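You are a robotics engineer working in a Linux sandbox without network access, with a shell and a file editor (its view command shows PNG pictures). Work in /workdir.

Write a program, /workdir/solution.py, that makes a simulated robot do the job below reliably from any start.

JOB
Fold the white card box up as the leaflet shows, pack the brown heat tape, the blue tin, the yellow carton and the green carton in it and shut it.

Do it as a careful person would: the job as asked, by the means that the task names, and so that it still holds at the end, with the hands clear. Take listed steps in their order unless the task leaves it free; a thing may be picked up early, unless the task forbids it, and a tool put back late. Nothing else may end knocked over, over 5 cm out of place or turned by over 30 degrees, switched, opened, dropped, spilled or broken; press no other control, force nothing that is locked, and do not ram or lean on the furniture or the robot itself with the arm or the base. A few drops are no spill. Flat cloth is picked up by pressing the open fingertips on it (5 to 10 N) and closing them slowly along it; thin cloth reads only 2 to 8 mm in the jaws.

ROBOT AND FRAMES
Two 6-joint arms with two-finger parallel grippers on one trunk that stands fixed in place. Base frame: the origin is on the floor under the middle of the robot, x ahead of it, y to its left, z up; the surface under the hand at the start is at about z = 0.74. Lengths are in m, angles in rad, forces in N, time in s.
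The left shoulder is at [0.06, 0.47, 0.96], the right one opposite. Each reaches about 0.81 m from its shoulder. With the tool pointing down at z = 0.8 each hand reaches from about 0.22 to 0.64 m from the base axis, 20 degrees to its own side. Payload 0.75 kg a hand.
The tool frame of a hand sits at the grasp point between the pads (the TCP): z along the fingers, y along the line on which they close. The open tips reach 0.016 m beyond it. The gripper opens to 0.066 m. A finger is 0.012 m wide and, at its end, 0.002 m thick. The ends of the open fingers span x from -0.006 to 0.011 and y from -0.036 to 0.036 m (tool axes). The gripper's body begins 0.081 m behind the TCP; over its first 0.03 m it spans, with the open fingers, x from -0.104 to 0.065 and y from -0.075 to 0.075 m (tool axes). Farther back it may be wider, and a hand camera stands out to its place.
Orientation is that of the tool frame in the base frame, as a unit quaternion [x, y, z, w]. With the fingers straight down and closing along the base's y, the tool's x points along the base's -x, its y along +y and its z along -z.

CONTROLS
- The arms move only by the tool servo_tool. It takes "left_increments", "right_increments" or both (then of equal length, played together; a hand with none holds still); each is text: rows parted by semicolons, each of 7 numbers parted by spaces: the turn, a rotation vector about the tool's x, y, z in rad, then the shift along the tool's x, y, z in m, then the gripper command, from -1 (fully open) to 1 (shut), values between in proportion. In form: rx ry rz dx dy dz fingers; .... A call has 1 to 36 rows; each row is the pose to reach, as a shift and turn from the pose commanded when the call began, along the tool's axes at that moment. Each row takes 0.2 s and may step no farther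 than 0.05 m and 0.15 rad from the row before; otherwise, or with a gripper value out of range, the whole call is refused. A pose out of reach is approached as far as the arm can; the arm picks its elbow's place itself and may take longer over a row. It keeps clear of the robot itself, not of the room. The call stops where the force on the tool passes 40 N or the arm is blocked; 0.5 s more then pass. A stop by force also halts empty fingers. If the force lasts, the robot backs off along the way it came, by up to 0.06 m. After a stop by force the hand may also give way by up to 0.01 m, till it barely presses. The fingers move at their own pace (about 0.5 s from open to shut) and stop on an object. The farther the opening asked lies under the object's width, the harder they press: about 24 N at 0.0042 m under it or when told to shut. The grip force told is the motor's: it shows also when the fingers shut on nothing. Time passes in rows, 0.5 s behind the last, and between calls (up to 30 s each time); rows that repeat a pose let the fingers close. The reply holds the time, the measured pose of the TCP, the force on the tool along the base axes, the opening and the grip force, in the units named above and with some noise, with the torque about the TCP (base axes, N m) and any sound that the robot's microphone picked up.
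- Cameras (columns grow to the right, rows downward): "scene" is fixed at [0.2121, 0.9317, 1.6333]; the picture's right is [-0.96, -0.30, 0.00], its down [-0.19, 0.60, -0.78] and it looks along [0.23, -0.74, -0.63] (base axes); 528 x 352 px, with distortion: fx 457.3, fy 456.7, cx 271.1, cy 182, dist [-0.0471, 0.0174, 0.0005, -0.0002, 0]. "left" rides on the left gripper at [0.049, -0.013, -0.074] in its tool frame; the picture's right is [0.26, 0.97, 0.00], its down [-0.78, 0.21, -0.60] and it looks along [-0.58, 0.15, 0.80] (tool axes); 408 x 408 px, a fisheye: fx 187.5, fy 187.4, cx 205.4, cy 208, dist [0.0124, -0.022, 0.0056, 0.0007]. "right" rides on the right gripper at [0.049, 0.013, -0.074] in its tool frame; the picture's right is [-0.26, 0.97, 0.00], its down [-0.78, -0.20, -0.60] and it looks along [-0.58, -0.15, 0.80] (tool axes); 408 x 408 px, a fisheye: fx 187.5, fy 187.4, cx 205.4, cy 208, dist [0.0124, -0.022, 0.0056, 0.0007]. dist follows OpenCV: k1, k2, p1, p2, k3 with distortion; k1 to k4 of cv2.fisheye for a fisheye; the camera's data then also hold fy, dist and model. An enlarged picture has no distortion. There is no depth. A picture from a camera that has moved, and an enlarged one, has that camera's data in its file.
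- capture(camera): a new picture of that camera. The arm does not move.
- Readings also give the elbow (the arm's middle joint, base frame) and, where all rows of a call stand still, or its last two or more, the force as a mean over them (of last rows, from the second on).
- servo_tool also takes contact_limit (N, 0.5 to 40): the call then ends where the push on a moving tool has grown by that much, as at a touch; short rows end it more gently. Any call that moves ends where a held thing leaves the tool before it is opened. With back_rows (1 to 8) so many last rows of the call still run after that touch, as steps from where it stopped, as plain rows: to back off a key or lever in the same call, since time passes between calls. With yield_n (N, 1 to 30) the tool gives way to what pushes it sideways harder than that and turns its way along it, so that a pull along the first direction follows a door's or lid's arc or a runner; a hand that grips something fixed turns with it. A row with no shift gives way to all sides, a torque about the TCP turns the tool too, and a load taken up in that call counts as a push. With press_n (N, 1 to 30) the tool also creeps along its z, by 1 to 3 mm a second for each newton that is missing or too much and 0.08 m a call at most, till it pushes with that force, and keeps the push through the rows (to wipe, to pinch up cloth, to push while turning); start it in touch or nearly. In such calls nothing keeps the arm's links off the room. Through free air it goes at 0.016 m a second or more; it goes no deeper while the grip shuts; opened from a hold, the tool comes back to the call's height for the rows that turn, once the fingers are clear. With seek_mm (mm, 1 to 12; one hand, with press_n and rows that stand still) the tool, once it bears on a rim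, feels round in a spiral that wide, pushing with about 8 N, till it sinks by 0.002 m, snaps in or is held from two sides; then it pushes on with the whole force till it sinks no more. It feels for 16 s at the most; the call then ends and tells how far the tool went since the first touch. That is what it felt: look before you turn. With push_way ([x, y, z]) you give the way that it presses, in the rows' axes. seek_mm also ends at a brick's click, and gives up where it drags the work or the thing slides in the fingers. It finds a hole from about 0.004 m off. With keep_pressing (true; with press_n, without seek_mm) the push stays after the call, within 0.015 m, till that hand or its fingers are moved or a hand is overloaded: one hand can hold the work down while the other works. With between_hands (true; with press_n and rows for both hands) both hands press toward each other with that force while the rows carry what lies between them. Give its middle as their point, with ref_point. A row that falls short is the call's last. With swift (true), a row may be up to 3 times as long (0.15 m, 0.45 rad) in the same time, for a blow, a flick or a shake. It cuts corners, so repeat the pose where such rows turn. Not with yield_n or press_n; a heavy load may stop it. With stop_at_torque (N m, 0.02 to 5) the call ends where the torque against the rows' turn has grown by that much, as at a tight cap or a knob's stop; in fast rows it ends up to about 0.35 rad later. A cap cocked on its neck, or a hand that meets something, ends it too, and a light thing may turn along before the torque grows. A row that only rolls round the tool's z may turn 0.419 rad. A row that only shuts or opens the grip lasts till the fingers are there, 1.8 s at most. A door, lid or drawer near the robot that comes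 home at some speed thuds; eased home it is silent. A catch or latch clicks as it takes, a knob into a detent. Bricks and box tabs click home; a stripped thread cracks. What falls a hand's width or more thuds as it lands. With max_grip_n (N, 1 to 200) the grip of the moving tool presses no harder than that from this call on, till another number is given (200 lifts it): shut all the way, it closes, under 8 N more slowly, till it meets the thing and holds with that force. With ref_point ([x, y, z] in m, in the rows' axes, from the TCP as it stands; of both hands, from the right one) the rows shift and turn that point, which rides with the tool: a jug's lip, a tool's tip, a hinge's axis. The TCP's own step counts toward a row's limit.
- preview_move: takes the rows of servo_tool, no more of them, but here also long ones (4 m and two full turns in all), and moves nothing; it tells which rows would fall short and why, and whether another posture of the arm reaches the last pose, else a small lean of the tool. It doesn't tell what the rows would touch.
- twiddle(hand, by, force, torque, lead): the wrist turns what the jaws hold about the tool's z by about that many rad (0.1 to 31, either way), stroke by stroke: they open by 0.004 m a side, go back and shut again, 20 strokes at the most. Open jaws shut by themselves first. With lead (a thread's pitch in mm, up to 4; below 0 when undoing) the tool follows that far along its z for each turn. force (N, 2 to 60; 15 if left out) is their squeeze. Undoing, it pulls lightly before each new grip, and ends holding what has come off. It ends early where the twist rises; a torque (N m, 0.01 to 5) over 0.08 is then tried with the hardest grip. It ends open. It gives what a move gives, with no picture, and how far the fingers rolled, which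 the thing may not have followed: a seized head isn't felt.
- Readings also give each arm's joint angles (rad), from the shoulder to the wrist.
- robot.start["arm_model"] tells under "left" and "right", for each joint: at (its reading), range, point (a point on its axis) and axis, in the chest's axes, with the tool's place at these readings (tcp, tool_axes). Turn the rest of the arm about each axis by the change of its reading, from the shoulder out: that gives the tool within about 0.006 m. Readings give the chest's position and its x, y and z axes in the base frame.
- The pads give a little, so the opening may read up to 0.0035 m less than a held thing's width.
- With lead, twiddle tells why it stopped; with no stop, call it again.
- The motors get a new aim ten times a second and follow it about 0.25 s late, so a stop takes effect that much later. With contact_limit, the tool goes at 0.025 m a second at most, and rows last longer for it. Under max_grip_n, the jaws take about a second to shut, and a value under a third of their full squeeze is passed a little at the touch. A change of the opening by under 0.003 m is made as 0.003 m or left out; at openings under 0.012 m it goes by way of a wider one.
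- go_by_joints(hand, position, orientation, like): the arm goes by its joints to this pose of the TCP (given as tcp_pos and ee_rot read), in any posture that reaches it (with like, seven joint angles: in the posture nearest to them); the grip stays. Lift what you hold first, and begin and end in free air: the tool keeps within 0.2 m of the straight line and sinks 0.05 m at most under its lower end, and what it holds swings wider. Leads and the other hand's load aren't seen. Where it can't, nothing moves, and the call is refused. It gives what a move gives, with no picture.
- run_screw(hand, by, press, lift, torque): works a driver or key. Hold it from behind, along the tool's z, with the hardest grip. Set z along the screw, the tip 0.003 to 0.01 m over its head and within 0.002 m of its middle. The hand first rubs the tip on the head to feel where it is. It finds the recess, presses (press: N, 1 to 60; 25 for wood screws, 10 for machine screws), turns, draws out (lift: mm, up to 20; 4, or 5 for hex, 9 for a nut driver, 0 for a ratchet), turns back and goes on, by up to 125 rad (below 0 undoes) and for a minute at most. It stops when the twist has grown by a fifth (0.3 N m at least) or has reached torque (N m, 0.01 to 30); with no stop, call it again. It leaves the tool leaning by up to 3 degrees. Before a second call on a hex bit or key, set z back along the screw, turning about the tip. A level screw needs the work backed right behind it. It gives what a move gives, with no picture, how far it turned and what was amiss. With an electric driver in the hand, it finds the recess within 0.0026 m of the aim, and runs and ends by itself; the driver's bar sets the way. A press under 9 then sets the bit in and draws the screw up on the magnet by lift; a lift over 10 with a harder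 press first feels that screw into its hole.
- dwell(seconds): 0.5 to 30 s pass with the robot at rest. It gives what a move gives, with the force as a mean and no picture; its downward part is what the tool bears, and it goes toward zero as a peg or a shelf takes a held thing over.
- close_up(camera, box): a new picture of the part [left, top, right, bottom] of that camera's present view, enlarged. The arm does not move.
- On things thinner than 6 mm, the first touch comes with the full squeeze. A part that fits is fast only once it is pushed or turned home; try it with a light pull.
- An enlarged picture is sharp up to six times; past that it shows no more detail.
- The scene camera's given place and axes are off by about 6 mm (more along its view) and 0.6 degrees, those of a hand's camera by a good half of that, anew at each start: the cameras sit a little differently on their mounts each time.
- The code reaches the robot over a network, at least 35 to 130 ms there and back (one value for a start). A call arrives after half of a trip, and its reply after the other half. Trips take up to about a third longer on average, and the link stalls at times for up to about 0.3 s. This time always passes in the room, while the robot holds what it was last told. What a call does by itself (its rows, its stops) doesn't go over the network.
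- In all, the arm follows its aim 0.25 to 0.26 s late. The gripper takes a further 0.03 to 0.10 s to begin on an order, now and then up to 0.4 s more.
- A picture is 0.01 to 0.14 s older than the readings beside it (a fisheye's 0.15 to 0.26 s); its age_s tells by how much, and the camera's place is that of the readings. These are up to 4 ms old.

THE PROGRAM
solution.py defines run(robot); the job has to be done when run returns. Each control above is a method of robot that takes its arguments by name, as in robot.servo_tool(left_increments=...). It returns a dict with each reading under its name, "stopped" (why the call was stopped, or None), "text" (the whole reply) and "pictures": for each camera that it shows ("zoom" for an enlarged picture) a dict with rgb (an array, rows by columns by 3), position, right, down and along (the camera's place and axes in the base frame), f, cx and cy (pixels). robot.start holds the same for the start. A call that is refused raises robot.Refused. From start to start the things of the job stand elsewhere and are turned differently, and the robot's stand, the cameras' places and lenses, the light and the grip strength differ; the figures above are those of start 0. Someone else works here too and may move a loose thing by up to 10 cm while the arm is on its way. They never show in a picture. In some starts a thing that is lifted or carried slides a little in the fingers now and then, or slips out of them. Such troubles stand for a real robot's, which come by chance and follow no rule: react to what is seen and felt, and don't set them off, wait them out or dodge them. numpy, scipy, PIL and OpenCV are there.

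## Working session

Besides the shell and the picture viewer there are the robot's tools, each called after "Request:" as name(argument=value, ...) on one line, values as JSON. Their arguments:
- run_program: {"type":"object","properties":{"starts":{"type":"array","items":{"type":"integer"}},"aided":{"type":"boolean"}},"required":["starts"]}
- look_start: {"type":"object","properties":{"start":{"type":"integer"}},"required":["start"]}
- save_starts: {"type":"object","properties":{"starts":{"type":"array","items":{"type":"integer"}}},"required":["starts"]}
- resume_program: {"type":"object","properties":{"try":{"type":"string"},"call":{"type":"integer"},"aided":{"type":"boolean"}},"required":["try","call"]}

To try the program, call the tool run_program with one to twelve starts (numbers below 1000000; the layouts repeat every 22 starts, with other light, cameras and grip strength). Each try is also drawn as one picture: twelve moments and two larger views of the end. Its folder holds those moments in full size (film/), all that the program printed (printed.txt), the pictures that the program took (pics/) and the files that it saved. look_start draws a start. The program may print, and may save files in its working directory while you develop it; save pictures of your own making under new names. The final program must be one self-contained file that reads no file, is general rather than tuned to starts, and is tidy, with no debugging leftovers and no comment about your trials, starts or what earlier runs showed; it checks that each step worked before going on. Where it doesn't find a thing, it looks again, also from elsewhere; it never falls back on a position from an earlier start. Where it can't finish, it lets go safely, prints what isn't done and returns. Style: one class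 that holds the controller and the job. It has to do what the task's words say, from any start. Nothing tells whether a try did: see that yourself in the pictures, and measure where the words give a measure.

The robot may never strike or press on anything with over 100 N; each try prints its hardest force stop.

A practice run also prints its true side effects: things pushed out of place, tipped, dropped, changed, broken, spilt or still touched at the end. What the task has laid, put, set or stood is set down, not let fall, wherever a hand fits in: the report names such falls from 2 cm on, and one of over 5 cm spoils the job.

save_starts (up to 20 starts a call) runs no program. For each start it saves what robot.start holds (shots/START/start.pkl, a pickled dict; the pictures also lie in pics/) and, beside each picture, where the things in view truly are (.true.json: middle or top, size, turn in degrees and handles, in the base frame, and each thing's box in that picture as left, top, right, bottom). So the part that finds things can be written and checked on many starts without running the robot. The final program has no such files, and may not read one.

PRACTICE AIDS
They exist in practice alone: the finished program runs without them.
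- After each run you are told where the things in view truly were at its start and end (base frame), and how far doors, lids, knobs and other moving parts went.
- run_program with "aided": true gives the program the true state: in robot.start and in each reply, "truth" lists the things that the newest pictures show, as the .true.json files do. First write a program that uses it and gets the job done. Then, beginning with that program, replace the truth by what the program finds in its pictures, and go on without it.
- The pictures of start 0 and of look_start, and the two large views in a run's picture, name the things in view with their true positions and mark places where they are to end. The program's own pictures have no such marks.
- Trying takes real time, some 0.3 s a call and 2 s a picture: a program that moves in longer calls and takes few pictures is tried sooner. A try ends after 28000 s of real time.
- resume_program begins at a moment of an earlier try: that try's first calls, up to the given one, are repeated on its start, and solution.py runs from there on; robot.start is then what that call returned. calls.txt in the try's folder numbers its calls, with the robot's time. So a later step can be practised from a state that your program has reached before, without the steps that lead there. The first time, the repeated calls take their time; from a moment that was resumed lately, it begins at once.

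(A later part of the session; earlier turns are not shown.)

```bash
cd /workdir; ls; wc -l src/*; cat mk.sh; cat exp/all.py; cat exp/e42.py
```

```text
__pycache__
dev
exp
mk.sh
pics
runs
shots
solution.py
src
start0
tmp
   447 src/a_base.py
   524 src/b_ctrl.py
   965 src/c_job.py
   153 src/dev.py
  2089 total
#!/bin/bash
# mk.sh exp.py [run_folder_prefix call]: builds a development solution.py
cd /workdir
cat src/[a-c]_*.py src/dev.py > solution.py
if [ -n "$2" ]; then python3 -c "
import sys,zlib,base64,pickle,glob
d=pickle.loads(zlib.decompress(open(glob.glob('runs/$2*/snaps.z')[0],'rb').read()))[0][int('$3')]
print('import zlib,base64\nCK=zlib.decompress(base64.b64decode(%r))'%base64.b64encode(zlib.compress(d)))" >> solution.py; fi
cat $1 >> solution.py
python3 -m py_compile solution.py


def job(j):
    j.go()


def job(j):
    j.free_x = .6
    j.go()
```

```bash
cd /workdir; cat src/c_job.py | sed -n 1,520p
```

```text
    # ------------------------------------------------------------ getting about

    def planned(self, hand):
        return self.true_tool(hand, self.plan[hand])[0]

    def at(self, tip, R):
        """Tool pose with the middle of the fingertips at a point; both given in the box's frame."""
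        return self.box() @ pose(R, np.asarray(tip, float) - R @ TIP)

    def leaning(self, hand, lean):
        """Tool axes for a hand that leans to its own side, with its camera on that side."""
        return axes((0, -SIDE[hand] * np.sin(lean * DEG), -np.cos(lean * DEG)), SIDE[hand] * Y)

    def reach(self, hand, target, opening, hold=0):
        """Go through free air to a pose, by way of a height that clears the box."""
        top = max(apply(frame, np.c_[o, 0 * o[:, 0]])[:, 2].max() for frame, o in zip(self.frames(), PANELS.outline))
        start, end = (self.lifted(hand, T, max(top + 0.03, TABLE_Z + 0.07) - apply(T, TIP)[2]) for T in (self.planned(hand), target))
        self.travel(hand, [(start, self.asked[hand]), (end, opening), (target, opening)], hold)

    def arrive(self, hand, target, opening, hold=1):
        """Reach a pose close to the box, and make up what the arm lacks of it."""
        self.reach(hand, target, opening, hold)
        self.settle(hand, within=2 * MM, tries=1, hold=hold)

    def lifted(self, hand, tool, by):
        """A tool pose raised by so much, and drawn towards the shoulder where it would else be out of reach."""
        tool = shift(max(by, 0) * Z) @ tool
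        arm = apply(tool, -0.2 * Z) - self.arm[hand].point[1]
        return shift(-max(np.linalg.norm(arm) - WRIST_REACH, 0) * 1.1 * unit(arm * (1, 1, 0))) @ tool

    def let_go(self, hand):
        """Take the push and the squeeze off a hand and lift it."""
        opening = max(self.opening[hand] + 5 * MM * (self.reply[hand + '_grip_force'] > 3), self.asked[hand])
        start = self.planned(hand)
        eased = [(start, opening, self.push[hand] * t) for t in (0.6, 0.3, 0)]
        self.move(speed=0.1, **{hand: eased + [self.lifted(hand, start, 50 * MM)]})

    def stand_by(self, hand):
        """Park a hand. It always comes in the same way, so its readings there tell which pose a stop has left commanded."""
        if self.push[hand].any():
            self.let_go(hand)
        q = self.parking[hand]
        if np.abs(self.plan[hand] - q).max() > 1e-6:
            self.reach(hand, self.true_tool(hand, q + 3 * DEG)[0], self.asked[hand])
            self.play({hand: [(q + t * DEG, self.asked[hand], np.zeros(3)) for t in (3, 1.5, 0)]}, hold=2)
            reading = forward(self.arm[hand], self.q[hand])[0]
            drift = reading @ inv(self.parked.setdefault(hand, reading))
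            off = np.linalg.norm(gap(reading, self.parked[hand]).reshape(2, 3), axis=1)
            self.note_drift(hand, off)
            if hand in self.interrupted and (off > (5 * MM, 0.8 * DEG)).any():
                self.aim[hand] = drift @ self.aim[hand]
            self.interrupted.discard(hand)

    def overlook(self, hand, ahead=0.0):
        """Bring a hand's camera high over the table, turned forward by this angle."""
        self.stand_by(OTHER[hand])
        R = turn(-Y * ahead * DEG) @ turn(-X * SIDE[hand] * 12 * DEG) @ axes(-Z, -X)
        self.reach(hand, pose(R, (0.41 + 0.003 * ahead, 0.04 + SIDE[hand] * 0.07, TABLE_Z + 0.22)), JAW_MAX, hold=3)

    def hold_down(self, hand, u, v, lean, opening, force):
        """Press the box to the table with the open fingertips, unless the hand does so already."""
        if self.push[hand].any():
            return
        R = self.leaning(hand, lean)
        height = CARD / 2 - ((finger_corners(1, opening)[:4] - TIP) @ R[2]).min()
        self.reach(hand, self.at((u, v, height + 60 * MM), R), opening, hold=2)
        self.look(hand)
        on = self.at((u, v, height), R)
        self.move(speed=0.08, **{hand: shift(5 * MM * Z) @ on})
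        self.move(speed=0.02, hold=1, **{hand: [on, (on, opening, -force * Z)]})

    # ------------------------------------------------------------ trying till it has worked

    def until(self, what, done, step, creases=(), tries=4, enough=None):
        """Repeat a step, which is told the number of the attempt, till it is seen to have worked.

        When the tries are used up, a result that is only good enough will do."""
        for attempt in range(tries):
            if done():
                return
            try:
                self.keep_place()
                step(attempt)
            except Setback as setback:
                print(f'{what}: {setback}')
                self.recover(creases)
        if not (enough or done)():
            raise Trouble(f'{what} did not work')

    def withdraw(self):
        self.carrying = False
        for hand in HANDS:
            if apply(self.tool(hand), TIP)[2] < TABLE_Z + 0.13:
                self.let_go(hand)
        for hand in HANDS:
            self.stand_by(hand)

    def recover(self, creases=()):
        """Take the hands away and see anew how the box lies."""
        self.withdraw()
        for name in creases:
            self.expect(name, self.fold(name), 25)
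        self.find_box()

    def find_box(self):
        for hand, ahead in (('left', -5), ('right', -5), ('left', -20), ('right', 10)):
            try:
                self.overlook(hand, ahead)
                self.look(hand, 6 * MM, ANYWHERE, least=0.55)
                return self.stand_by(hand)
            except Setback:
                continue
        raise Trouble('the box cannot be found')

    def calibrate(self, hand):
        """Learn a hand's errors from pictures of the flat blank and of its own fingertips."""
        side = SIDE[hand]
        self.overlook(hand)
        self.learn_white(self.look(hand, ANYWHERE, far=0))
        centre = np.array([0.35, 0.03 + side * 0.06, TABLE_Z + 0.095])
        for yaw, tilt, offset in ((0, (0, 0), (0, 0, 0)), (0.6, (-0.5, 0.4), (-0.03, 0, -0.02)), (-1.5, (-0.5, -0.1), (0.07, -0.05, -0.02))):
            R = turn((side * tilt[0], tilt[1], 0)) @ turn(Z * side * yaw) @ axes(-Z, -X)
            self.travel(hand, [(pose(R, centre + np.multiply(offset, (1, side, 1))), JAW_MAX)], hold=3)
            if yaw == 0:
                self.fit_fingers(hand, make_view(self.robot.close_up(camera=hand, box=[110, 110, 310, 310])['pictures']['zoom']))
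            self.look(hand, 0, far=0)

    def get_bearings(self):
        for hand in HANDS:
            for attempt in range(4):
                known = self.x.copy(), self.cov.copy()
                try:
                    self.calibrate(hand)
                    break
                except Setback:
                    self.x, self.cov = known
            else:
                raise Trouble('the blank cannot be found')
        try:
            self.overlook('left')
            self.look('left', 0, far=0)
        except Setback:
            self.find_box()

    # ------------------------------------------------------------ sliding the box

    def lies_at(self, place, within):
        off = gap(self.box(), place)
        return abs(off[0]) < within and abs(off[1]) < 1.5 * within and abs(off[5]) < 8 * within

    def keep_place(self):
        if self.place is not None and not self.lies_at(self.place, 11 * MM):
            self.withdraw()
            self.slide_box(self.place)

    def assume_box(self, place):
        self.x[SLOT['box'][[0, 1, 5]]] = *place[:2, 3], rotvec(place)[2]

    def drag_blank(self, place, force):
        """Slide the blank under the fingertips of both hands."""
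        def spot(u, v):
            clear_of_stand = (0.285 - apply(self.box(), v * Y)[0]) / self.box()[0, 0]
            return np.clip(clear_of_stand, u, 0.095), v, CARD / 2

        def touch(hand, box, up=0.0, force=0.0, way=0):
            R = self.leaning(hand, 14)
            return pose(R, apply(box, spots[hand]) + (up + MM) * Z - R @ TIP), 4 * MM, force * (0.35 * way - Z)

        spots = {'left': spot(-0.02, 0.03), 'right': spot(0.045, -0.195)}
        for hand in HANDS:
            self.reach(hand, *touch(hand, self.box(), 60 * MM)[:2], hold=2)
        self.look('left')
        start = self.box()
        self.move(speed=0.08, **{h: touch(h, start, 5 * MM) for h in HANDS})
        self.move(speed=0.02, hold=1, **{h: [touch(h, start), touch(h, start, 0, force)] for h in HANDS})
        steps = 1 + int(max(np.linalg.norm(gap(touch(h, start)[0], touch(h, place)[0])) for h in HANDS) / (8 * MM))
        beyond = about(apply(place, -0.085 * Y), Z, np.clip(0.4 * gap(start, place)[5], -4 * DEG, 4 * DEG)) @ place
        path = [blend(start, beyond, t) for t in np.linspace(0, 1, steps + 1)[1:]]
        ways = {h: unit(apply(beyond, spots[h]) - apply(start, spots[h]) + 1e-6) for h in HANDS}
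        self.move(speed=0.1, hold=2, **{h: [touch(h, box, 0, force, ways[h]) for box in path] for h in HANDS})
        self.note('dragged', 'left'); self.note('dragged', 'right')
        self.assume_box(place)
        self.move(speed=0.12, hold=3, **{h: [touch(h, beyond, 0, force * t) for t in np.linspace(1, -0.2, 7)]
                                         + [(touch(h, place, 110 * MM)[0], JAW_MAX)] for h in HANDS})
        self.look('left', 10 * MM)

    def lead_box(self, place):
        """Slide the box by its front wall."""
        x, y, _ = self.box()[:3, 3]
        R = turn(Y * np.interp(x - 0.6 * y, (0.31, 0.5), (4, 27)) * DEG) @ axes(-Z, -X)
        hold = pose(R, (np.clip(0.37 - x, -0.04, 0.05), 0.0683, 0.025) - R @ TIP)

        def above(box, height):
            return self.lifted('left', box @ hold, height)

        self.stand_by('right')
        self.reach('left', above(self.box(), 80 * MM), JAW_MAX, hold=3)
        self.look('left')
        start = self.box()
        self.arrive('left', above(start, 25 * MM), 26 * MM)
        self.move(speed=0.05, left=start @ hold)
        self.move(hold=5, grip=14, left=(start @ hold, 0))
        self.move(speed=0.05, hold=2, grip=14, left=[blend(start, place, t) @ hold for t in np.linspace(0.1, 1, 10)])
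        self.note('led', 'left')
        self.assume_box(place)
        self.move(speed=0.08, hold=3, left=[(place @ hold, opening * MM) for opening in (10, 14, 20, 26)]
                  + [above(place, 25 * MM), (above(place, 90 * MM), JAW_MAX)])
        self.look('left', 6 * MM)

    def slide_box(self, place):
        """Bring the box to a working place, and keep it there from now on."""
        self.place = None
        self.until('sliding the box', lambda: self.lies_at(place, 6 * MM),
                   lambda attempt: self.lead_box(place) if self.locked else self.drag_blank(place, 6 + attempt), tries=6)
        self.place = place
        for hand in HANDS:
            self.stand_by(hand)

    # ------------------------------------------------------------ working at a crease

    def crease(self, name, along=0.0, towards=Y, lean=0.0):
        """A frame on a crease of the blank as it lies on the table: x leads out over the flat panel, z is up.

        The hand's camera is to be on the side of the box's direction `towards`, and the hand leans that way."""
        i = PANELS.index[name]
        way = PANELS.way[i]
        frame = self.box() @ pose(np.c_[way, np.cross(Z, way), Z], PANELS.pivot[i])
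        facing = np.sign(frame[:3, 1] @ self.box()[:3, :3] @ towards)
        return SimpleNamespace(frame=frame @ shift(facing * along * Y), outer=facing, inner=-facing,
                               upright=axes((0, -facing * np.sin(lean * DEG), -np.cos(lean * DEG)), facing * Y))

    def footed(self, crease, roll, opening, finger, out, height):
        """Tool pose rolled over the crease, with one fingertip this far out from it and this high."""
        R = turn(-Y * roll * DEG) @ crease.upright
        place = out * X - R @ (TIP + finger * opening / 2 * Y)
        place[2] = height - (finger_corners(finger, opening)[:4] @ R[2]).min()
        return crease.frame @ pose(R, place)

    def lever_up(self, hand, name, width, start, top, rest, force, **how):
        """One stroke: a finger pins the card inside the crease, the other grips the panel's rim and rolls it up.

        The pinning finger slides if the jaws squeeze harder than it presses, so the squeeze grows only once it bears
        the whole press. The rim is let down gently: if it snaps back, it keeps nothing of the stroke.
        Tells whether the rim was still held at the top."""
        inset = 58 * MM - width

        def span(angle):
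            across, _, up = turn(-Y * angle * DEG) @ (width, 0, -CARD / 2) + (inset, 0, -CARD / 2 - width * np.sin(start * DEG))
            return np.arctan2(up, across) / DEG + np.interp(angle - start, (0, 8, 30), (0, 0.7, 1.5)), np.hypot(across, up)

        def pinned(roll, opening, height=CARD / 2):
            return self.footed(crease, roll, opening, crease.inner, -inset - MM, height)

        def stroke(angle, inward=0.0):
            roll, opening = span(angle)
            return pinned(roll, opening - MM), opening - 10 * MM, crease.frame[:3, :3] @ (-inward, 0, -force)

        def beside(off, height):
            return self.footed(crease, low - 2, wide, crease.outer, wide - inset + off, height), wide

        crease, (low, wide) = self.crease(name, **how), span(start)
        if np.linalg.norm(gap(self.planned(hand), beside(6 * MM, 25 * MM)[0])[:3]) > 30 * MM:
            self.reach(hand, *beside(6 * MM, 25 * MM), hold=2)
            self.look(hand)
            crease = self.crease(name, **how)
        self.move(speed=0.06, hold=1, **{hand: [beside(6 * MM, height * MM) for height in (22, 9, 6)]})
        self.settle(hand, within=MM)
        self.move(speed=0.02, hold=1, firm=True, **{hand: [beside(5 * MM, -CARD / 2), beside(-MM, -CARD / 2)]
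                                                    + [(pinned(low, wide), wide, -t * force * Z) for t in (0, 0.47, 1)]})
        self.move(speed=0.07, hold=3, firm=True, grip=force - 5, **{hand: stroke(start)})
        self.note('squeezed ' + name, hand, wide)
        self.move(speed=0.07, firm=True, grip=force - 5, **{hand: [stroke(a) for a in np.linspace(start, start + 5, 6)[1:]]})
        self.move(speed=0.07, hold=10, firm=True, grip=force, **{hand: [stroke(a, 2) for a in np.linspace(start + 5, top, 9)[1:]]})
        self.note('top %.0f>%.0f f%d' % (start, top, force), hand, span(top)[1])
        held = self.reply[hand + '_grip_force'] > 5
        roll, openings = span(rest)[0], np.linspace(self.opening[hand], JAW_MAX, 7)
        eased = [(pinned(roll, w, CARD / 2 + up * MM), w, -t * force * Z)
                 for w, up, t in zip(openings, (0, 0, 0.5, 1.5, 3, 4.5, 6), (0.6, 0.27, 0, 0, 0, 0, 0))]
        self.move(speed=0.1, hold=2, grip=force,
                  **{hand: [stroke(a) for a in np.linspace(top, rest, 5)[1:]] + eased + [pinned(0, JAW_MAX, 35 * MM)]})
        return held

    def lift_rim(self, hand, names, width, **how):
        """Lever a flat panel (the last of these creases) till its rim stays far enough off the table to be caught.

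        The finger gets little hold on a rim that lies flat, so the strokes grow as the rim rises.
        A slip calls for more force, and a rim that was held but has sprung back for a higher stroke."""
        def slope():
            return max(sum(self.fold(name) for name in names), 0)

        def stroke(attempt):
            nonlocal force, rise
            start = slope()
            top = start + len(names) * rise + min(2 * start, 10) * (len(names) == 1)
            held = self.lever_up(hand, names[0], width, start, top, max(top - 12 * len(names), start + 4), force, **how)
            for name in names:
                self.expect(name, start / len(names) + 5, 5)
            self.look(hand, least=0.62)
            if slope() < start + 2:
                rise += 3 if held else -2 * (force == 21)
                force = min(force + 3 * (attempt > 0 or not held), 21)

        force, rise = 15, 16 if len(names) == 1 else 22
        self.until(f'lifting the {names[-1]} panel', lambda: slope() > 8, stroke, names, tries=12)

    def swing(self, hand, name, links, shapes, rest, torque, opening, hold, dwell=0, **how):
        """Carry a raised rim round with the pad of the outer finger, through these angles of its creases and back."""
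        roll, depth = -10, 10 * MM

        def stop(angles, back=0.0, effort=1.0):
            headings = np.cumsum(angles) * DEG
            ways = np.c_[np.cos(headings), 0 * headings, np.sin(headings)]
            normal = np.cross(ways[-1], Y)
            rim = links @ ways - normal * CARD / 2
            slant = max(headings[-1], (84.4 + roll) * DEG)
            dip = min(depth, (rim[2] + CARD / 2 - 0.5 * MM) / np.sin(slant))
            out, _, height = rim - dip * np.array([np.cos(slant), 0, np.sin(slant)])
            bent = np.clip((angles[0] - shapes[0][0]) / (shapes[-1][0] - shapes[0][0]), 0, 1)
            force = normal * torque * np.sqrt(bent) / (np.sum(links) - depth) - ways[-1] * np.interp(headings[-1] / DEG, (35, 70), (3, 0))
            return self.footed(crease, roll, opening, crease.outer, out + back, height), opening, effort * crease.frame[:3, :3] @ force

        crease = self.crease(name, **how)
        self.arrive(hand, shift(20 * MM * Z) @ stop(shapes[0], 6 * MM, 0)[0], opening)
        self.hold_down(OTHER[hand], **hold)
        crease = self.crease(name, **how)
        self.move(speed=0.08, **{hand: stop(shapes[0], 6 * MM, 0)})
        self.follow(hand, [stop(shapes[0], 0, 0)] + [stop(angles) for angles in (*shapes, shapes[-1], shapes[-1])], speed=0.04, braced=True)
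        if dwell:
            self.take(self.robot.dwell(seconds=dwell))
        self.note('swung', hand); self.peek(hand, 'over')
        self.trim[hand] *= 0
        clear = stop(rest, 9 * MM, 0)[0]
        back = [stop(angles, 0, 0.3) for angles in np.linspace(shapes[-1], rest, 5)]
        self.move(speed=0.06, hold=2, braced=True, **{hand: back + [clear, shift(30 * MM * Z) @ clear]})

    def fold_over(self, hand, name, width, angle, least, lever, **how):
        """Fold a panel that lies on the table so far over that it springs back no farther than to the least angle."""
        def step(attempt):
            self.lift_rim(hand, [name], width, **lever)
            shapes = np.linspace(self.fold(name), min(angle + 4 * attempt, 177), 13)[:, None]
            self.swing(hand, name, np.array([width]), shapes, [least], **how)
            self.expect(name, least + 4, 7)
            for ear, parent in zip(PANELS.names, PANELS.parent):
                if parent == PANELS.index[name]:
                    self.expect(ear, -17, 8)
            self.look(hand)

        self.until(f'folding the {name} panel', lambda: self.fold(name) > least, step, [name], enough=lambda: self.fold(name) > least - 4)
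        self.stand_by(OTHER[hand])

    def fold_sides(self):
        for name, angle, u, lever_lean, lean in (('side-', 153, 15 * MM, 5, 14), ('side+', 156, -15 * MM, 10, 22)):
            self.fold_over('left', name, 37 * MM, angle, 86.5, dict(along=0.045, lean=lever_lean),
                           hold=dict(u=u, v=-0.045, lean=36, opening=0.05, force=17),
                           torque=0.17, opening=0.05, dwell=5, along=0.045, lean=lean)

    def crease_lid(self):
        """Crease the wings square and the flap less than square: its spring is what holds the lid shut."""
        for name, u, lever_lean, lean in (('wing-', 0.01, 3, 8), ('wing+', 0, 8, 18)):
            self.fold_over('right', name, 29.3 * MM, 168, 86, dict(towards=-Y, along=0.025, lean=lever_lean),
                           hold=dict(u=u, v=-0.12, lean=30, opening=0.06, force=20),
                           torque=0.19, opening=0.035, towards=-Y, along=0.025, lean=lean)
        self.fold_over('right', 'flap', 29.3 * MM, 130, 60, dict(towards=-X),
                       hold=dict(u=0, v=-0.095, lean=28, opening=0.03, force=20), torque=0.13, opening=0.028, towards=-X)

    # ------------------------------------------------------------ pushing at a panel that stands free

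    def frames_with(self, **angles):
        folds = self.x[SLOT['folds']].copy()
        for name, angle in angles.items():
            folds[PANELS.index[name]] = angle * DEG
        return dict(zip(PANELS.names, panel_frames(self.box(), folds)))

    def against(self, frame, name, point, R, opening=0.0, finger=0):
        """Tool pose with a fingertip (0: both) at a point of a panel, backed off till it just touches the outer face."""
        tool = pose(R, apply(frame, (*point, 0)) - R @ (TIP + finger * opening / 2 * Y))
        points = apply(inv(frame) @ tool, finger_points(opening, (finger,) if finger else (1, -1)))
        depth = points[covers(PANELS.index[name], points, MM), 2].max() + CARD / 2
        return shift(-depth * frame[:3, 2]) @ tool

    def fold_ear(self, hand, name, angle):
        i, lean, rest = PANELS.index[name], 18, 90
        side = np.sign(PANELS.pivot[i, 0])
        finger = side * np.sign(self.leaning(hand, lean)[0, 1])

        def stop(a, back=0.0, force=0.0, up=0.0):
            frame, opening = self.frames_with(**{name: a})[name], np.interp(a, (-20, 30), (38, 28)) * MM
            point = (side * (SIDE_U + np.interp(a, (0, 90), (8, 15)) * MM), PANELS.way[i, 1] * (EAR_V + 34 * MM))
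            R = self.box()[:3, :3] @ turn(Y * side * np.interp(a, (-30, 0, 120), (2, 5, 0)) * DEG) @ self.leaning(hand, lean)
            place = self.against(frame, name, point, R, opening, finger)
            return shift(frame[:3, :3] @ (side * up, 0, -back)) @ place, opening, force * frame[:3, 2]

        self.hold_down(OTHER[hand], 0, -SIDE[hand] * 0.092, lean=26, opening=0.06, force=14)
        self.arrive(hand, *stop(self.fold(name), 11 * MM, up=40 * MM)[:2], hold=2)
        self.expect(name, self.fold(name), 5)
        self.look(hand, MM)
        start = self.fold(name)
        self.move(speed=0.06, hold=8, **{hand: [stop(start, 11 * MM, up=35 * MM), stop(start, 10 * MM)]
                                         + [stop(a, 0, 1.2) for a in np.linspace(start, angle, 14)]})
        self.peek(hand, 'over')
        self.move(speed=0.07, hold=2, **{hand: [stop(a) for a in np.linspace(angle, rest, 5)]
                                         + [stop(rest, 14 * MM), stop(rest, 14 * MM, up=40 * MM)]})
        self.expect(name, 84, 7)
        self.expect(PANELS.names[PANELS.parent[i]], self.fold(PANELS.names[PANELS.parent[i]]) - 2, 3)
        self.look(hand, MM)

    def square_side(self, name, lean, angle):
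        """Nudge a side that has sagged outward back to upright."""
        R = self.box()[:3, :3] @ self.leaning('left', lean)
        point = (np.sign(PANELS.pivot[PANELS.index[name], 0]) * (SIDE_U + 26 * MM), 0.04)

        def stop(a, back=0.0, force=0.0):
            frame = self.frames_with(**{name: a})[name]
            return shift(-back * frame[:3, 2]) @ self.against(frame, name, point, R), 0, force * frame[:3, 2]

        self.hold_down('right', 0, -0.092, lean=26, opening=0.06, force=14)
        start = self.fold(name)
        first = stop(start, 10 * MM)[0]
        self.arrive('left', shift(25 * MM * Z) @ first, 0)
        self.move(speed=0.04, hold=10, left=[first] + [stop(a, 0, 2) for a in np.linspace(start, angle, 4)])
        self.move(speed=0.05, hold=2, left=[first, (shift(35 * MM * Z) @ first, 30 * MM)])
        self.expect(name, 89, 4)
        self.look('left', MM)

    def fold_ears(self):
        for hand, end in (('right', 'back'), ('left', 'front')):
            for h in HANDS:
                self.stand_by(h)
            for name in (end + ' ear+', end + ' ear-'):
                self.until(f'folding the {name}', lambda: self.fold(name) > 72,
                           lambda attempt: self.fold_ear(hand, name, 160 + 4 * attempt), [name])
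        for name, lean in (('side-', 10), ('side+', 18)):
            self.until(f'squaring the {name} panel', lambda: self.fold(name) > 86.5,
                       lambda attempt: self.square_side(name, lean, 97 + 5 * attempt), [name], tries=2, enough=lambda: self.fold(name) > 83)
        self.stand_by('right')

    # ------------------------------------------------------------ the front wall

    def front_shape(self):
        return np.array([self.fold(name) for name in FRONT])

    def raise_front(self, attempt):
        self.lift_rim('left', FRONT[1:], 41.8 * MM, towards=-X)
        rest = (46, 10, 10)
        self.swing('left', 'front', np.array([38.1, 6.7, 35.1]) * MM, np.linspace(self.front_shape(), (89, 22, 22), 14), rest,
                   torque=0.16, opening=0.04, hold=FRONT_HOLD, towards=-X)
        for name, angle, spread in zip(FRONT, rest, (18, 6, 6)):
            self.expect(name, angle, spread)
        self.look('left', MM)

    def astride(self, shape, lean, opening=None, back=0.0, force=0.0, reach=27 * MM):
        """The left hand over the front wall: one fingertip on the inner wall, the other this far off the outer one."""
        crease = self.crease('front', towards=-X)
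        frames = self.frames_with(**dict(zip(FRONT, shape)))
        R = crease.frame[:3, :3] @ turn(Y * lean * DEG) @ crease.upright
        inner, front = frames['inner'], frames['front']
        place = shift(-back * inner[:3, 2]) @ self.against(inner, 'inner', (0, 0.1164 + reach), R, 0, crease.inner)
        across = crease.outer * R[:, 1]
        if opening is None:
            opening = (apply(inv(front) @ place, TIP)[2] + CARD / 2) / -(across @ front[:3, 2])
        return shift(across * opening / 2) @ place, opening, force * inner[:3, 2]

    def roll_front(self, attempt):
        """Roll the front wall over the ears, till the jaws hold it between them."""
        def pinch(shape, lean, squeeze):
            place, opening, _ = self.astride(shape, lean, reach=29 * MM)
            return place, opening - squeeze * MM

        def outside(front, back=0.0, force=0.0):
            frame, crease = self.frames_with(front=front)['front'], self.crease('front', towards=-X)
            R = crease.frame[:3, :3] @ turn(Y * 32 * DEG) @ crease.upright
            place = self.against(frame, 'front', (0, 0.1), R, 0.056, crease.outer)
            return shift(-back * frame[:3, 2]) @ place, 0.056, force * frame[:3, 2]

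        self.hold_down('right', **FRONT_HOLD)
        start = self.front_shape()
        upright, over = np.maximum(start, (87, 14, 30)), np.maximum(start, (88, 78, 36))
        if start[1:].sum() < 60:
            first = self.astride(start, 28, 0.048, 10 * MM)
            path = [self.astride(a, 28, 0.048, 0, 2) for a in np.linspace(start, upright, 6)]
            further = [self.astride(a, 28, 0.048, 0, 4) for a in np.linspace(upright, over, 6)]
        else:
            first = outside(start[0], 7 * MM)
            path = [outside(a, 0, 3) for a in np.linspace(start[0], 87, 6)]
            further = [self.astride(upright, 28, None, 5 * MM)] + [pinch(a, 28, 2) for a in np.linspace(upright, over, 4)]
        self.arrive('left', shift(25 * MM * Z) @ first[0], first[1])
        self.move(speed=0.08, left=first)
        self.move(speed=0.05, hold=3, braced=True, left=path)
        self.move(speed=0.05, hold=1, braced=True, left=further)
        self.peek('left', 'down')
        shapes = np.maximum(start, [(89, 84, 38), (90, 90, 48), (90, 92, 60)])
        self.move(speed=0.04, hold=2, left=[pinch(*stop) for stop in zip(shapes, (22, 8, -5), (2, 3, 5))])
        self.note('low', 'left'); self.peek('left', 'low')
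        self.lock_front()
        for name, angle, spread in zip(FRONT, (70, 65, 75), (14, 12, 20)):
            self.expect(name, angle, spread)
        for side in '+-':
            self.expect('front ear' + side, 89, 3)
        self.look('left')

    def lock_front(self):
        """Work the wall between the jaws till its tabs click into their slots, then let it go.

        The tabs land on the floor short of the slots. Squeezing the wall at its very foot, and leaning the jaws
        outward, gets them across; leaning the jaws inward then pushes them in."""
        def leaned(lean, width, squeeze=0.0, push=0.0):
            R = crease.frame[:3, :3] @ turn(Y * lean * DEG) @ crease.upright
            return pose(R, outer - R @ (TIP + crease.outer * width / 2 * Y)), width - squeeze, -push * Z

        crease, shut, pushes = self.crease('front', towards=-X), 9 * MM, [0, 8, 16]
        outer = apply(crease.frame, (CARD / 2, 0, 7 * MM))
        self.move(speed=0.03, hold=2, left=leaned(-5, 25 * MM))
        outer[2] -= np.clip(self.miss('left')[2], -3 * MM, 6 * MM)
        self.move(speed=0.03, hold=1, left=leaned(-5, 25 * MM))
        self.note('deep', 'left'); self.peek('left', 'deep')
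        for attempt in range(8):
            width = self.opening['left']
            if width < shut + 1.2 * MM:
                self.move(speed=0.02, hold=5, left=[leaned(-5, shut, shut), leaned(-6, shut, shut, pushes.pop(0))])
```

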